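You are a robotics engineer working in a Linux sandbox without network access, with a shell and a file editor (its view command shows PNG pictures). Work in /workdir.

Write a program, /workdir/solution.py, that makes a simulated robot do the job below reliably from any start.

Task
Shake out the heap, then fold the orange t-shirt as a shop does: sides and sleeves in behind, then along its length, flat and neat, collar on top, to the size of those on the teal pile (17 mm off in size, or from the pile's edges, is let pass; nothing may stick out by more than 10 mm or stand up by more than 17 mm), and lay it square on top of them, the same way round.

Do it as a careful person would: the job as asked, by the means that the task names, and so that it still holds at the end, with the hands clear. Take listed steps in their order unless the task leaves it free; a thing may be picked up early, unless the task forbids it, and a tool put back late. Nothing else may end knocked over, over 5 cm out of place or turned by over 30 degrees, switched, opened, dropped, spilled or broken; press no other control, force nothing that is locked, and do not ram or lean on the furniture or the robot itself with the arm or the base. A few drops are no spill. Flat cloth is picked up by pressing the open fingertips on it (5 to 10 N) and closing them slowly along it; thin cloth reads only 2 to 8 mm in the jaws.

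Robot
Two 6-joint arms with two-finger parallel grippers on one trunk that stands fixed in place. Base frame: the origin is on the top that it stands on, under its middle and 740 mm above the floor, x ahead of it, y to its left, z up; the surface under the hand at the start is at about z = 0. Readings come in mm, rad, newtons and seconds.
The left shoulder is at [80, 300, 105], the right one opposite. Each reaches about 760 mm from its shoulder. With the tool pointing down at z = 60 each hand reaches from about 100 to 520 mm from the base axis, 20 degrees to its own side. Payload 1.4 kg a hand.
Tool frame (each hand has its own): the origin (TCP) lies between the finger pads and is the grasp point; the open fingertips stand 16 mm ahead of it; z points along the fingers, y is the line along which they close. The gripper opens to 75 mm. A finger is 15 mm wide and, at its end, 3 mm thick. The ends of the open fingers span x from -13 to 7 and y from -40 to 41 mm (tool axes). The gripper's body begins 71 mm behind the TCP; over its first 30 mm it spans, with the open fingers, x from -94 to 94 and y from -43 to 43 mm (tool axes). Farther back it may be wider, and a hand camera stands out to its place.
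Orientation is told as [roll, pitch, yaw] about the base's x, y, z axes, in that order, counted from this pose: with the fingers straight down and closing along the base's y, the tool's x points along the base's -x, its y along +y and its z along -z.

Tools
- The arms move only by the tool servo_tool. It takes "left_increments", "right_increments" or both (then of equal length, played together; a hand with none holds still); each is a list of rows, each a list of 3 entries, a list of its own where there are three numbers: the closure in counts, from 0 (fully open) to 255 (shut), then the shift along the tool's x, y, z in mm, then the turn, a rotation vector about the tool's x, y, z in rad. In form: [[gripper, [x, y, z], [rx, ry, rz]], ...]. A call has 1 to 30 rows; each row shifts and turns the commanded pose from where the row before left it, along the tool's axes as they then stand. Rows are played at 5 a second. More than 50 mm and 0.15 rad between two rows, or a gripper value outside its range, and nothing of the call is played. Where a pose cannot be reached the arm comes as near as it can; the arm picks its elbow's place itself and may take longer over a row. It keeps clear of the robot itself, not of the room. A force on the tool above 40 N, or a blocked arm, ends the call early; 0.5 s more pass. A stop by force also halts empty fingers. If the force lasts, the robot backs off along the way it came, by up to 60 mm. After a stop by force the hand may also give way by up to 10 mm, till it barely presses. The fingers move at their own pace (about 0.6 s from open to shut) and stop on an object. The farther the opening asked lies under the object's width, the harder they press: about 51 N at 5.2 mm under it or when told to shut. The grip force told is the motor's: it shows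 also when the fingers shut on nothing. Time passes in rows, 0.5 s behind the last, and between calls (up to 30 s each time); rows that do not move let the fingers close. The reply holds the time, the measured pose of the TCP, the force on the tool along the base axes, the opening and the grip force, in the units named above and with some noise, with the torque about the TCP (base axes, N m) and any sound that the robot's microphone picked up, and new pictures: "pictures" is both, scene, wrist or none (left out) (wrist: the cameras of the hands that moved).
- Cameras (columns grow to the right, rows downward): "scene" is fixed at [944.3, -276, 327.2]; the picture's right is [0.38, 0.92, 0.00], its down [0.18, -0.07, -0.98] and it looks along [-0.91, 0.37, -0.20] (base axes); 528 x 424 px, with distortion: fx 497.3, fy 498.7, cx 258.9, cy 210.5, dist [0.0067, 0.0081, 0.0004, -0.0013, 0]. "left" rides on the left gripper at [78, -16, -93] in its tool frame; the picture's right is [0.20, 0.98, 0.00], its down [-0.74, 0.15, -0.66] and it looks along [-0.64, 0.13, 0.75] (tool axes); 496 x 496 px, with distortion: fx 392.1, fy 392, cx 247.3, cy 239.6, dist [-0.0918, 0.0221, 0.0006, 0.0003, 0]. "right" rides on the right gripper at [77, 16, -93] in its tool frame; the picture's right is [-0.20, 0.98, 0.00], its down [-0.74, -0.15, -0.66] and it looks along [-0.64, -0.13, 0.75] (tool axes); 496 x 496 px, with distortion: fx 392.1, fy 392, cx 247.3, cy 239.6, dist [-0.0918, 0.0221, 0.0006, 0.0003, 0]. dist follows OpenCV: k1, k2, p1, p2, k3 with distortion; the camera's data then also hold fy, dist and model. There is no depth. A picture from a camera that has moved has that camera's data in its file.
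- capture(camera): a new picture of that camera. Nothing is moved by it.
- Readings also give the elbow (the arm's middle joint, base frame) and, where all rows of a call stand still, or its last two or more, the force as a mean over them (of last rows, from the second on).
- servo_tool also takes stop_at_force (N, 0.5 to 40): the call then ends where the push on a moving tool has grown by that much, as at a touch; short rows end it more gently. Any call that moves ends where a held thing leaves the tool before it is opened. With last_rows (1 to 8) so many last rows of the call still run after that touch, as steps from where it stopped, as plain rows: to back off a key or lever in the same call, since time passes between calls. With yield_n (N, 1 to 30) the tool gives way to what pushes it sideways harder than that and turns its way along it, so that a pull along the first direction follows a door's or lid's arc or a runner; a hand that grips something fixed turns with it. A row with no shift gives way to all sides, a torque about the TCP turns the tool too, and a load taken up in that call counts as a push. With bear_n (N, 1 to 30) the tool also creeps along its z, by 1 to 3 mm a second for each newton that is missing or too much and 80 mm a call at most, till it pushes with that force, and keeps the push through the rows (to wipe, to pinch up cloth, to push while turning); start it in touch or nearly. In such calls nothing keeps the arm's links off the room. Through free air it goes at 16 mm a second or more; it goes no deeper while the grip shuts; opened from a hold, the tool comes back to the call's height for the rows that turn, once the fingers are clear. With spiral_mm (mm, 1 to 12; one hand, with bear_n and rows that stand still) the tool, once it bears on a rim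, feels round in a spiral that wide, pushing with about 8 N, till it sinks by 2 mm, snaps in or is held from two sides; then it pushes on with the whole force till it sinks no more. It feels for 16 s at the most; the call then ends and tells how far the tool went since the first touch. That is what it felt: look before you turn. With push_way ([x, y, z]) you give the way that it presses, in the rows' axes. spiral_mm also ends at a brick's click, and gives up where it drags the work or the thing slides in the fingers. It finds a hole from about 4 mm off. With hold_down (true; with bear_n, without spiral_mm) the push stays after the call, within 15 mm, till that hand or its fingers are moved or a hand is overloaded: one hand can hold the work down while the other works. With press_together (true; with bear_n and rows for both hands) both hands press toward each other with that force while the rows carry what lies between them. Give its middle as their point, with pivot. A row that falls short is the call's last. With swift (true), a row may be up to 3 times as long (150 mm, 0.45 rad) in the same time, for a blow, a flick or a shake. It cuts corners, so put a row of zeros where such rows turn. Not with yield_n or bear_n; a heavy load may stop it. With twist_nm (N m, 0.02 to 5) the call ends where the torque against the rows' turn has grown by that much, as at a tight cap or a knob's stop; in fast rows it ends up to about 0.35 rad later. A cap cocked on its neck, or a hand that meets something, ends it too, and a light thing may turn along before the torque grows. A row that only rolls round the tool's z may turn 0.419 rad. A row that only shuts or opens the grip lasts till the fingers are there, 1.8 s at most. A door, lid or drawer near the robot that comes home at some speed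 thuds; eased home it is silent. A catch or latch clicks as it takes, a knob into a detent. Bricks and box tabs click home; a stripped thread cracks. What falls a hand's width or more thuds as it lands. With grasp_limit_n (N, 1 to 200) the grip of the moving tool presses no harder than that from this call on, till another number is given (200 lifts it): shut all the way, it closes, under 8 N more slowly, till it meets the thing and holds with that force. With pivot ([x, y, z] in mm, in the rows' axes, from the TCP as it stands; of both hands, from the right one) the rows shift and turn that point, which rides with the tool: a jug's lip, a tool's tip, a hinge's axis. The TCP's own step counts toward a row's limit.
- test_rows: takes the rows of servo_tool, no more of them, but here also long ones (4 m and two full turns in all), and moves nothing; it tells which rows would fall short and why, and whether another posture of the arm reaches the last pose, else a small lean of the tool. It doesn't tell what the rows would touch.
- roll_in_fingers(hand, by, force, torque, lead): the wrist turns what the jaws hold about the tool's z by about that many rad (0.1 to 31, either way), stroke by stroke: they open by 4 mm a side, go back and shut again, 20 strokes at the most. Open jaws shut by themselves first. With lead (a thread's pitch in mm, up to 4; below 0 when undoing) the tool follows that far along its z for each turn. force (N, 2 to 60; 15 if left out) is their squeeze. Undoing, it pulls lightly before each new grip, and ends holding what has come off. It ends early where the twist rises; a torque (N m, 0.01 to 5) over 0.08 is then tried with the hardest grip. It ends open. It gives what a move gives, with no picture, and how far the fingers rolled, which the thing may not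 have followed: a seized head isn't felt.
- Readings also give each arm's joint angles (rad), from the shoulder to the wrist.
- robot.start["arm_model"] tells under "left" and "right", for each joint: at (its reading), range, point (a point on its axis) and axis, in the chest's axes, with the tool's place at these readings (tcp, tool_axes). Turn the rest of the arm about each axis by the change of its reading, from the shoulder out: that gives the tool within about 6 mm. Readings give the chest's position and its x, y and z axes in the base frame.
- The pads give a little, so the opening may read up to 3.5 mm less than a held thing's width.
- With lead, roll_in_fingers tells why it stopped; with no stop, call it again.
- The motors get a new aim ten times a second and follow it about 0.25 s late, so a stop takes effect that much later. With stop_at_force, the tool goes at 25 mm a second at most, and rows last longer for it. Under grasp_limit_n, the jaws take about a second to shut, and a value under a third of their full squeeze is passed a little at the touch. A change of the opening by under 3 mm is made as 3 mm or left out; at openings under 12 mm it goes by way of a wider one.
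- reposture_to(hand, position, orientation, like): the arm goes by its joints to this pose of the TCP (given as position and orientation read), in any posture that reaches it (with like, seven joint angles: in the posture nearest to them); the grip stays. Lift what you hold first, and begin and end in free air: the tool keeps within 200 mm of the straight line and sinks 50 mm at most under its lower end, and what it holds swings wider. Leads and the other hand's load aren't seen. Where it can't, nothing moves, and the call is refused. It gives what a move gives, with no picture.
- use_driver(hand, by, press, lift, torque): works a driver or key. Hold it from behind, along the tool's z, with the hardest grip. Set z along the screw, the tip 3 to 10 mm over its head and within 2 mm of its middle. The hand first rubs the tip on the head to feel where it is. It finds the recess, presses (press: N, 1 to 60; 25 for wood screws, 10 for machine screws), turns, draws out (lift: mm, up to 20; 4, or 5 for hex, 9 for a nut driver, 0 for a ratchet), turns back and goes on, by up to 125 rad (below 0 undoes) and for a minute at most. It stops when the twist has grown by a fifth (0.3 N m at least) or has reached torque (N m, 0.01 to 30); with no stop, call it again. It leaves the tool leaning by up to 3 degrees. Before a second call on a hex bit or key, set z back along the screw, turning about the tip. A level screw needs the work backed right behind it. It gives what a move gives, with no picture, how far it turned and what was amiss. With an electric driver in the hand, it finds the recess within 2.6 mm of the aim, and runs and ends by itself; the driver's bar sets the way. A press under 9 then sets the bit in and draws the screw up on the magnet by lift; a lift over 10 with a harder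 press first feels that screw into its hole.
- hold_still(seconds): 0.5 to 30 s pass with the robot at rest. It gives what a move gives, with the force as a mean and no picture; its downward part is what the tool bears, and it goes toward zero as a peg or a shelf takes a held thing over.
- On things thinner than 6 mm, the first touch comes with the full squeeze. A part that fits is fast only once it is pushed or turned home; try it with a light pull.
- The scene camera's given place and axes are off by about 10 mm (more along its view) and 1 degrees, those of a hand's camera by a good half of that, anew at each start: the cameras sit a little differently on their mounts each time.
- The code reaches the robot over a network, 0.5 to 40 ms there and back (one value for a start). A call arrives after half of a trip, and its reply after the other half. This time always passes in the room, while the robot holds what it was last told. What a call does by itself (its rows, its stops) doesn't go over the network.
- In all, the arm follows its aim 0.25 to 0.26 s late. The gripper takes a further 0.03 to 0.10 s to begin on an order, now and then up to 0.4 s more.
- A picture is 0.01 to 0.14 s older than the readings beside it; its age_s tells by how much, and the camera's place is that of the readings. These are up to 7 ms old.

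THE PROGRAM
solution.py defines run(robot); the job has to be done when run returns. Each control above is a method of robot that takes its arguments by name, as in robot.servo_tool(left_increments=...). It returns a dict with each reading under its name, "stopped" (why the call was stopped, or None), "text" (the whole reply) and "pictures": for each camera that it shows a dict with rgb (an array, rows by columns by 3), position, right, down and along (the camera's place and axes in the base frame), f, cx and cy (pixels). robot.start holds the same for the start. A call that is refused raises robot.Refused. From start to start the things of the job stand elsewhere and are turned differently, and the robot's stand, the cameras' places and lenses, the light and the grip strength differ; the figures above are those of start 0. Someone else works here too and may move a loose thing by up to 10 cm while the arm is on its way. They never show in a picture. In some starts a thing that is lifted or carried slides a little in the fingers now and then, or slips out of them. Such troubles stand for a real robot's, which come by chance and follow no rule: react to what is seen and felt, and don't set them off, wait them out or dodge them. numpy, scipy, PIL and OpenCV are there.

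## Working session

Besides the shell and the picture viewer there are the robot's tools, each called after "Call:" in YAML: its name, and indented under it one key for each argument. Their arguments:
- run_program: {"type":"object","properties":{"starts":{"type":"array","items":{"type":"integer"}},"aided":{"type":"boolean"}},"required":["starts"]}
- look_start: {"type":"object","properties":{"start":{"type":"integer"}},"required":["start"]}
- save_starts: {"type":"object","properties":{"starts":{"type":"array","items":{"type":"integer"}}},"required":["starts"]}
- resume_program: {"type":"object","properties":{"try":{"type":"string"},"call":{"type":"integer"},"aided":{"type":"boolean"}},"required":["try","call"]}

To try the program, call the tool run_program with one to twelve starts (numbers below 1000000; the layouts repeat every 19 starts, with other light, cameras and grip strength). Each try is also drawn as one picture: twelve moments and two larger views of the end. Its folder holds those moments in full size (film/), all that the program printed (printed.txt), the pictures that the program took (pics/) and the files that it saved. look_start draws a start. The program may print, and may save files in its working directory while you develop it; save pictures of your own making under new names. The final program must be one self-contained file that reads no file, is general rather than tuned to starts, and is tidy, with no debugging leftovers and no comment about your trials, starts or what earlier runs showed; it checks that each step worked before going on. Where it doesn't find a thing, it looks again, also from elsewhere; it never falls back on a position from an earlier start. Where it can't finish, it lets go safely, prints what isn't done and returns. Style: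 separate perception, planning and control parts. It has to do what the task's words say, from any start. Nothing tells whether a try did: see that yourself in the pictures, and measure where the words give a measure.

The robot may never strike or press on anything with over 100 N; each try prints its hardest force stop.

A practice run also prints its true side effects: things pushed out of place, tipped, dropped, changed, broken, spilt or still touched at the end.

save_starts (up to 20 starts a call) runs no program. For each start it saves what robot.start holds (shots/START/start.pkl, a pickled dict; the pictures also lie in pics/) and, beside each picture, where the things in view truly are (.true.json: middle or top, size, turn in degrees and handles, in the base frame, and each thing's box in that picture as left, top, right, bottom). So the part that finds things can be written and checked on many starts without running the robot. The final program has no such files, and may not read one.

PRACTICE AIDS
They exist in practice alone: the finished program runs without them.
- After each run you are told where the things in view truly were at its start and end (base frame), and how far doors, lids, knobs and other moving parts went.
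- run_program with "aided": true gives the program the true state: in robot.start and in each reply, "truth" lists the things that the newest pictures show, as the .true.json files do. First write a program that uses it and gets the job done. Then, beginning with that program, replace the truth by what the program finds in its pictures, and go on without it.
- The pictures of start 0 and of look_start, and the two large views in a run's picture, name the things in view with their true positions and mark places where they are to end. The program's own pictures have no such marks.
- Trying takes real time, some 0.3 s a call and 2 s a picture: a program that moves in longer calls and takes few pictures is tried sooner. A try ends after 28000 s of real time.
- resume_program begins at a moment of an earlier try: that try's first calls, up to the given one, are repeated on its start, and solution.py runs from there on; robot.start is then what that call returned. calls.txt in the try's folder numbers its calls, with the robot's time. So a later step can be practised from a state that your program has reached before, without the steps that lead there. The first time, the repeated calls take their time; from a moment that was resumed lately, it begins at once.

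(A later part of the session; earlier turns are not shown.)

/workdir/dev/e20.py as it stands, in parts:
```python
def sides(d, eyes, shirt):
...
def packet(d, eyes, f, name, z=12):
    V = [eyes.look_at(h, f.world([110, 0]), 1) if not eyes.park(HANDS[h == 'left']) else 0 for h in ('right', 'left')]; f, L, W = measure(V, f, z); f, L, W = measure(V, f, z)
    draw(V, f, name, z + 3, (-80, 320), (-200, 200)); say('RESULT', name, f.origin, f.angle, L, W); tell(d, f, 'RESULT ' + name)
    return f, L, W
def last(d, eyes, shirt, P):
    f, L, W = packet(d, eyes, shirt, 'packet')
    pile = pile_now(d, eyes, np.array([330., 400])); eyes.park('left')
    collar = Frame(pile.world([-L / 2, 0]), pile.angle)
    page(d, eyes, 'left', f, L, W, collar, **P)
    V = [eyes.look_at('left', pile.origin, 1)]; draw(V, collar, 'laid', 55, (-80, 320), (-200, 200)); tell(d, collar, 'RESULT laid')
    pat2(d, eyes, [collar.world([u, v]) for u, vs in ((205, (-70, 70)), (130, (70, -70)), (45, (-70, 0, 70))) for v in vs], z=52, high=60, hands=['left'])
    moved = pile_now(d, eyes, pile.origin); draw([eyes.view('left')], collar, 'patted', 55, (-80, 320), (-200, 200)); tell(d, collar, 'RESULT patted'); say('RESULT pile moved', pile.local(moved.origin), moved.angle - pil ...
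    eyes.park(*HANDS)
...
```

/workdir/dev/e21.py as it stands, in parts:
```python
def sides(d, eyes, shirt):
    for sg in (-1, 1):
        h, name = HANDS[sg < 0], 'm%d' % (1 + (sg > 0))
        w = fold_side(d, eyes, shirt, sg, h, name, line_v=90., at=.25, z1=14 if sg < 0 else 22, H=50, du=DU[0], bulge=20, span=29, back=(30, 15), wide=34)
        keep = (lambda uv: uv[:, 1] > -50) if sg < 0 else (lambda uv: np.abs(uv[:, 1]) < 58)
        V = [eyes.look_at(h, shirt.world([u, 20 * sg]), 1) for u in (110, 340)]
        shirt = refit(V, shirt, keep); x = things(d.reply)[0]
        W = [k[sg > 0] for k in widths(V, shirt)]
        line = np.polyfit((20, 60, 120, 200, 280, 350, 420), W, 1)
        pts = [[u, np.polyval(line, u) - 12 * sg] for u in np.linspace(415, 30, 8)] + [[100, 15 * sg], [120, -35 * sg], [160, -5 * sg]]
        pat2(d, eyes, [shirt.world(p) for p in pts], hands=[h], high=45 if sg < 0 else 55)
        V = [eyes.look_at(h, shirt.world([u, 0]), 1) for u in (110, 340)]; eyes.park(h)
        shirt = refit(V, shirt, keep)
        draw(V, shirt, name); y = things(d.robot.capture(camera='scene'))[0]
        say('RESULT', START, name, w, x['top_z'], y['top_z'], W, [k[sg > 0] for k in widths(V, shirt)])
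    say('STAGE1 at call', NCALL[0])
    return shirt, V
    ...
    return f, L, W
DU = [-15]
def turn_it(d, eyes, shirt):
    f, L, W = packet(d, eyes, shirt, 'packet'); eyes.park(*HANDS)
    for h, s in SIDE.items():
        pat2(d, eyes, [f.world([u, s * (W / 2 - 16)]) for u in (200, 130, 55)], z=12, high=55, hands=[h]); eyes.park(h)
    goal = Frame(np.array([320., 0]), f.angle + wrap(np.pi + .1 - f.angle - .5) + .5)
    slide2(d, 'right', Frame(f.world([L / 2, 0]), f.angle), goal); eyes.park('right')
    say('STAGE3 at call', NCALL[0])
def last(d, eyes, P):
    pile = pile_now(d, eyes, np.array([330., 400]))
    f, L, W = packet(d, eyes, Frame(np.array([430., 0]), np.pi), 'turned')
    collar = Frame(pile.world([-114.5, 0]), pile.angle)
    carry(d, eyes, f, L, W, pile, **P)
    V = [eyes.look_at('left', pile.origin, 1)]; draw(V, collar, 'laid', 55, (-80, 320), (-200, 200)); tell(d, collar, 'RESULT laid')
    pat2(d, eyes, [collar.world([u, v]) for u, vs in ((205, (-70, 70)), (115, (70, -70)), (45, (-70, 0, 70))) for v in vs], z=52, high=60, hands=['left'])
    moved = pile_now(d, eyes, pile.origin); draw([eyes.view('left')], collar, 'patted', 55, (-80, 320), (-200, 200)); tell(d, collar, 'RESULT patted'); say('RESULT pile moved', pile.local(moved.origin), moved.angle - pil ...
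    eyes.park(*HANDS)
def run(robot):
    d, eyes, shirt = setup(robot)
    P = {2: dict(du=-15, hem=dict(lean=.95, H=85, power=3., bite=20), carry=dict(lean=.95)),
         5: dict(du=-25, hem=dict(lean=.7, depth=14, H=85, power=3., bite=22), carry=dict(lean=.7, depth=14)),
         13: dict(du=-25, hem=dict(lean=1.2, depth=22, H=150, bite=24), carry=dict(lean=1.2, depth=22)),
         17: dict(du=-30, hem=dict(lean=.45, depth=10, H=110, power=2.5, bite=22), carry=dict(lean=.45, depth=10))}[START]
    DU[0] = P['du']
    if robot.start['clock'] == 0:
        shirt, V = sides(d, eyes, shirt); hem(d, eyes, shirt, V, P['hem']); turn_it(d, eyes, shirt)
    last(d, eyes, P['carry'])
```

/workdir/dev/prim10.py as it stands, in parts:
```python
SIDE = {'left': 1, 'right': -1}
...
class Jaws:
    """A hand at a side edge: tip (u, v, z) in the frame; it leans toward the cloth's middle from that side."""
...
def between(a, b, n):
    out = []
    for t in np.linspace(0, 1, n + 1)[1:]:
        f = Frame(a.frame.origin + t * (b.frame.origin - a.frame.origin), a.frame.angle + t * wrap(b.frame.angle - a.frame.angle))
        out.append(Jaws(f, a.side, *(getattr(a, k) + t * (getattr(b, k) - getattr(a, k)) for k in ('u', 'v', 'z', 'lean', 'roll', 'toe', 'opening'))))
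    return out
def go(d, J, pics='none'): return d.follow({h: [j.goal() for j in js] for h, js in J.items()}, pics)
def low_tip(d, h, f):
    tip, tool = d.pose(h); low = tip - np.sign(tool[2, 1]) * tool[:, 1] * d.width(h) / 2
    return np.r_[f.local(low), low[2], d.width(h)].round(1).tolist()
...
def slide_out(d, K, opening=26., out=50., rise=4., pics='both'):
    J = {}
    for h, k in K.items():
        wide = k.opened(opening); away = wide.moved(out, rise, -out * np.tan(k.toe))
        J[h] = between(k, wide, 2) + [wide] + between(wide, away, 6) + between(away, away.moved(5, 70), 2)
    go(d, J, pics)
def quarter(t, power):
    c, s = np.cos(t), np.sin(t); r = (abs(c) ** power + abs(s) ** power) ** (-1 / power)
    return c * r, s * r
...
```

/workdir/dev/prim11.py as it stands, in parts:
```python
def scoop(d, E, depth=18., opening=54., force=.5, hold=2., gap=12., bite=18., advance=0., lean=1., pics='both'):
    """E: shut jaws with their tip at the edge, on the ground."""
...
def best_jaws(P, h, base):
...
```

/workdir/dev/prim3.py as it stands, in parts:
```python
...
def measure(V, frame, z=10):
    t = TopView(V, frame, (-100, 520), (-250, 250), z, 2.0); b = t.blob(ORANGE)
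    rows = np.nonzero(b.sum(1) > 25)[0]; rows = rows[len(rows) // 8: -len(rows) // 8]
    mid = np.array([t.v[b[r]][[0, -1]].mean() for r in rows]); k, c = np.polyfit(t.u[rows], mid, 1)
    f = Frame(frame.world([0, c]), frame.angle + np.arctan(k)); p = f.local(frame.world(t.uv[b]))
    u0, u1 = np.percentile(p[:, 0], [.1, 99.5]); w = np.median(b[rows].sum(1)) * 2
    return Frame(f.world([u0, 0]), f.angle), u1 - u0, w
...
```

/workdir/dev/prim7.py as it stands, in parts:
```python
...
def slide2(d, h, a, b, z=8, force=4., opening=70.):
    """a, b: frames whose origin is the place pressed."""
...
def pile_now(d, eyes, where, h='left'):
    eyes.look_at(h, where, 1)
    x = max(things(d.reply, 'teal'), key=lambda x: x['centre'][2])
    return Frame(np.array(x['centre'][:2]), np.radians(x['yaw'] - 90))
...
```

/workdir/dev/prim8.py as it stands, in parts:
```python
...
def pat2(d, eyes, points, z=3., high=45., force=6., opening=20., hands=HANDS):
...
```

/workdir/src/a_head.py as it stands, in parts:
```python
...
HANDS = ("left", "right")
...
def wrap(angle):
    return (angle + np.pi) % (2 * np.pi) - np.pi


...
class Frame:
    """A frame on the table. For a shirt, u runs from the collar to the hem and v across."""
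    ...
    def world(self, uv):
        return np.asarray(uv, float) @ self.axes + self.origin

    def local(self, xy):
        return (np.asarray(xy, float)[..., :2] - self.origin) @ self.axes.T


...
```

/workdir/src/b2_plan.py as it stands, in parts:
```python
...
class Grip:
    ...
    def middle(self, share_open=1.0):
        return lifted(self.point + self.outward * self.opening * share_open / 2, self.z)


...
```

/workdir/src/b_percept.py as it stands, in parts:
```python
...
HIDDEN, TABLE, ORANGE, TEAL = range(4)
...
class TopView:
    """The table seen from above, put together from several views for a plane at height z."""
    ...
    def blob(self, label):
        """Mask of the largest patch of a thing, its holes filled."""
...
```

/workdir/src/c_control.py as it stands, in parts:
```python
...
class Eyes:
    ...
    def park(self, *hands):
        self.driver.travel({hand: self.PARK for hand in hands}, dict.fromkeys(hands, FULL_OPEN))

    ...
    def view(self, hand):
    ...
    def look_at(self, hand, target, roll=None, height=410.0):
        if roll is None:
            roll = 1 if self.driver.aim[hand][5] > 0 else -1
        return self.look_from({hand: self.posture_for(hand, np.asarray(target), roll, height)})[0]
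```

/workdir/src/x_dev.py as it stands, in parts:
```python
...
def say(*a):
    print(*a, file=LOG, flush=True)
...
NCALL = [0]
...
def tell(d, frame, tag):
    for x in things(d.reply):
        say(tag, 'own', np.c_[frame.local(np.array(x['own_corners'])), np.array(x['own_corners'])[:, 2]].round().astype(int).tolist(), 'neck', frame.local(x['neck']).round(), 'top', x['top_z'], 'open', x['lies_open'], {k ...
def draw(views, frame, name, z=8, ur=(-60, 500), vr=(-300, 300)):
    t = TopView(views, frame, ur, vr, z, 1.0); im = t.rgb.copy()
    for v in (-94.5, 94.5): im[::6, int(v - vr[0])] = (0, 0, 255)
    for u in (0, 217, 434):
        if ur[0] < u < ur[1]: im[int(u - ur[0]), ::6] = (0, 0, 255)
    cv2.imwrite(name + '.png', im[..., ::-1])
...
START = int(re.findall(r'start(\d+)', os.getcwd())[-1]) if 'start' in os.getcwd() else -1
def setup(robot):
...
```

```bash
cd /workdir && cat > dev/prim12.py <<'EOF'
def collar_over(d, eyes, f, L, W, uc=48., to=18., H=185., zend=26., lean=.5, toe=-.2, lean1=1.15, power=1.5, out=dict(out=45, rise=6), **how):
    K = scoop(d, {h: Jaws(f, s, uc, W / 2, 1., lean, np.pi, toe) for h, s in SIDE.items()}, lean=.6, **how); tell(d, f, 'collar scooped')
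    a, b = uc, L + to - uc; J = {h: [] for h in HANDS}
    for t in np.linspace(0, np.pi, 33)[1:]:
        c, s = quarter(t, 2. if t < np.pi / 2 else power); share = (1 - c) / 2
        for h, k in K.items():
            z0 = k.z if t < np.pi / 2 else zend
            J[h].append(replace(k, u=a + (b - a) * share, z=z0 + (H - z0) * s, lean=np.interp(t, [0, 1.57, 3.14], [k.lean, 1.2, lean1]), roll=np.interp(t, [0, 1.57, 2.3, 3.14], [np.pi, 1.57, 1.1, .1]), toe=toe * max(0, 1 - t / 1.57)))
    for name, i, j in (('up', 0, 16), ('d1', 16, 22), ('d2', 22, 27), ('down', 27, 32)):
        go(d, {h: x[i:j] for h, x in J.items()}, 'both'); tell(d, f, 'collar ' + name)
    say('   end', [low_tip(d, h, f) for h in HANDS]); slide_out(d, {h: j[-1] for h, j in J.items()}, **out); eyes.park(*HANDS)
def carry(d, eyes, f, L, W, pile, uc=.48, lean=.95, zcarry=130., zend=22., out={}, **how):
    """f: u from the neck points, face up; pile: its middle."""
    u = L * uc; g = Frame(f.world([u, 0]), f.angle)
    end = {h: best_jaws(d.postures, h, Jaws(pile, s, u - L / 2, W / 2 - how.get('bite', 18), 42 + zend, 1.)) for h, s in SIDE.items()}
    K = scoop(d, {h: Jaws(g, s, -15 * np.tan(.7 * end[h].toe), W / 2, 1., lean, 0., .7 * end[h].toe) for h, s in SIDE.items()}, **how); tell(d, f, 'scooped')
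    up = {h: replace(k, z=zcarry, u=0.) for h, k in K.items()}
    over = {h: replace(end[h], z=zcarry) for h in HANDS}; last = K
    for name, to, n in (('up', up, 8), ('over', over, 20), ('down', end, 9)):
        go(d, {h: between(last[h], to[h], n) + [to[h]] for h in HANDS}, 'both'); last = to; tell(d, pile if name in ('over', 'down') else f, name)
    say('   end', [low_tip(d, h, pile) for h in HANDS], 'want', u - L / 2, end['left'].v); slide_out(d, end, **out); eyes.park(*HANDS)
EOF
python3 - <<'EOF'
head=open('/workdir/dev/e20.py').read().split('def last')[0].replace('du=-15', 'du=DU[0]')
open('/workdir/dev/e22.py','w').write(head+'''
DU = [-15]
def collar(d, eyes, shirt, V, P):
    f, L, W = measure(V, shirt, 6); t = TopView(V, f, (40, 65), (-150, 150), 5, 1.); c = t.v[t.blob(ORANGE).mean(0) > .5]
    say('RESULT strip', L, W, 'shoulders', c[0], c[-1]); f = Frame(f.world([0, (c[0] + c[-1]) / 2]), f.angle - (c[0] + c[-1]) / 2 / L)
    collar_over(d, eyes, f, L, c[-1] - c[0], **P)
    say('STAGE2 at call', NCALL[0], f.origin, f.angle)
    f, L, W = packet(d, eyes, Frame(f.world([L + 15, 0]), f.angle + np.pi), 'packet'); eyes.park(*HANDS)
    goal = Frame(np.array([300., 0]), f.angle + wrap(-f.angle - .1 + .5) - .5)
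    slide2(d, 'right', Frame(f.world([L / 2, 0]), f.angle), goal); eyes.park('right')
    say('STAGE3 at call', NCALL[0])
def last(d, eyes, P):
    pile = pile_now(d, eyes, np.array([330., 400]))
    f, L, W = packet(d, eyes, Frame(np.array([190., 0]), 0.), 'turned')
    collar = Frame(pile.world([-114.5, 0]), pile.angle)
    carry(d, eyes, f, L, W, pile, **P)
    V = [eyes.look_at('left', pile.origin, 1)]; draw(V, collar, 'laid', 55, (-80, 320), (-200, 200)); tell(d, collar, 'RESULT laid')
    pat2(d, eyes, [collar.world([u, v]) for u, vs in ((205, (-70, 70)), (115, (70, -70)), (45, (-70, 0, 70))) for v in vs], z=52, high=60, hands=['left'])
    moved = pile_now(d, eyes, pile.origin); draw([eyes.view('left')], collar, 'patted', 55, (-80, 320), (-200, 200)); tell(d, collar, 'RESULT patted'); say('RESULT pile moved', pile.local(moved.origin), moved.angle - pile.angle)
    eyes.park(*HANDS)
def run(robot):
    d, eyes, shirt = setup(robot)
    P = {2: dict(hem=dict(H=185, power=1.2, depth=12), carry=dict(lean=.95)),
         5: dict(hem=dict(H=185, power=1.7, depth=12), carry=dict(lean=.7, depth=14)),
         13: dict(hem=dict(H=150, power=2., lean=.7, depth=15), carry=dict(lean=1.2, depth=22)),
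         17: dict(hem=dict(H=100, power=2.5, depth=12), carry=dict(lean=.45, depth=10))}[START]
    if robot.start['clock'] == 0:
        shirt, V = sides(d, eyes, shirt); collar(d, eyes, shirt, V, P['hem'])
    last(d, eyes, P['carry'])
''')
EOF
dev/mk.sh dev/prim2.py dev/prim3.py dev/prim6.py dev/prim7.py dev/prim8.py dev/prim10.py dev/prim11.py dev/prim12.py dev/e22.py
```

```text
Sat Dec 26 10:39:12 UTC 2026
```

Call:
run_program:
  starts: [2,5,13,17]
  aided: true

```text
start 2: the program ran to its end; ended at 217 s after 81 calls; force stops 3, the hardest at 40 N; side effects: none; picture: runs/028_start2/film.png
truly, at the start (base frame, mm): orange t-shirt middle [288.0, -26.0, 2.0], its own corners (two of the hem, then the upper outer ends) [[514.0, 147.0, 2.0], [524.0, -186.0, 2.0], [181.0, -282.0, 3.0], [166.0, 223.0, 3.0]], the middle of its top edge [85.0, -32.0, 2.0], 100% lying open; folded teal t-shirt middle [337.0, 416.0, 31.0], turned 76.0 degrees; folded teal t-shirt middle [328.0, 416.0, 10.0], turned 73.0 degrees
truly, at the end (base frame, mm): orange t-shirt middle [347.0, 371.0, 47.0], its own corners (two of the hem, then the upper outer ends) [[333.0, 208.0, 6.0], [234.0, 298.0, 7.0], [333.0, 402.0, 55.0], [334.0, 317.0, 43.0]], the middle of its top edge [291.0, 419.0, 50.0], 33% lying open; folded teal t-shirt middle [337.0, 416.0, 31.0], turned 76.0 degrees; folded teal t-shirt middle [328.0, 416.0, 10.0], turned 73.0 degrees

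start 5: the program ran to its end; ended at 217 s after 81 calls; force stops 3, the hardest at 40 N; side effects: none; picture: runs/028_start5/film.png
truly, at the start (base frame, mm): orange t-shirt middle [277.0, 8.0, 2.0], its own corners (two of the hem, then the upper outer ends) [[502.0, 183.0, 2.0], [514.0, -150.0, 2.0], [171.0, -249.0, 3.0], [153.0, 256.0, 3.0]], the middle of its top edge [74.0, 0.0, 2.0], 100% lying open; folded teal t-shirt middle [352.0, 366.0, 31.0], turned 92.0 degrees; folded teal t-shirt middle [342.0, 361.0, 10.0], turned 90.0 degrees
truly, at the end (base frame, mm): orange t-shirt middle [354.0, 320.0, 46.0], its own corners (two of the hem, then the upper outer ends) [[357.0, 153.0, 6.0], [248.0, 220.0, 6.0], [332.0, 354.0, 58.0], [335.0, 290.0, 48.0]], the middle of its top edge [280.0, 368.0, 43.0], 34% lying open; folded teal t-shirt middle [352.0, 366.0, 31.0], turned 92.0 degrees; folded teal t-shirt middle [342.0, 361.0, 10.0], turned 90.0 degrees

start 13: the program ran to its end; ended at 212 s after 82 calls; force stops 0; side effects: none; picture: runs/028_start13/film.png
truly, at the start (base frame, mm): orange t-shirt middle [304.0, -64.0, 2.0], its own corners (two of the hem, then the upper outer ends) [[549.0, 81.0, 2.0], [520.0, -251.0, 2.0], [167.0, -306.0, 3.0], [212.0, 197.0, 3.0]], the middle of its top edge [102.0, -46.0, 2.0], 100% lying open; folded teal t-shirt middle [292.0, 377.0, 31.0], turned 78.0 degrees; folded teal t-shirt middle [282.0, 378.0, 10.0], turned 75.0 degrees
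truly, at the end (base frame, mm): orange t-shirt middle [292.0, 351.0, 52.0], its own corners (two of the hem, then the upper outer ends) [[361.0, 253.0, 31.0], [283.0, 215.0, 8.0], [257.0, 438.0, 56.0], [269.0, 360.0, 85.0]], the middle of its top edge [217.0, 353.0, 43.0], 29% lying open; folded teal t-shirt middle [292.0, 377.0, 31.0], turned 78.0 degrees; folded teal t-shirt middle [282.0, 378.0, 10.0], turned 75.0 degrees

start 17: the program ran to its end; ended at 220 s after 81 calls; force stops 2, the hardest at 40 N; side effects: none; picture: runs/028_start17/film.png
truly, at the start (base frame, mm): orange t-shirt middle [282.0, -1.0, 2.0], its own corners (two of the hem, then the upper outer ends) [[512.0, 167.0, 2.0], [515.0, -165.0, 2.0], [169.0, -254.0, 3.0], [165.0, 250.0, 3.0]], the middle of its top edge [79.0, -3.0, 2.0], 100% lying open; folded teal t-shirt middle [344.0, 417.0, 31.0], turned 72.0 degrees; folded teal t-shirt middle [335.0, 415.0, 10.0], turned 69.0 degrees
truly, at the end (base frame, mm): orange t-shirt middle [347.0, 383.0, 53.0], its own corners (two of the hem, then the upper outer ends) [[273.0, 327.0, 29.0], [285.0, 275.0, 6.0], [335.0, 446.0, 43.0], [331.0, 337.0, 50.0]], the middle of its top edge [270.0, 440.0, 43.0], 28% lying open; folded teal t-shirt middle [344.0, 417.0, 31.0], turned 72.0 degrees; folded teal t-shirt middle [335.0, 415.0, 10.0], turned 69.0 degrees
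```

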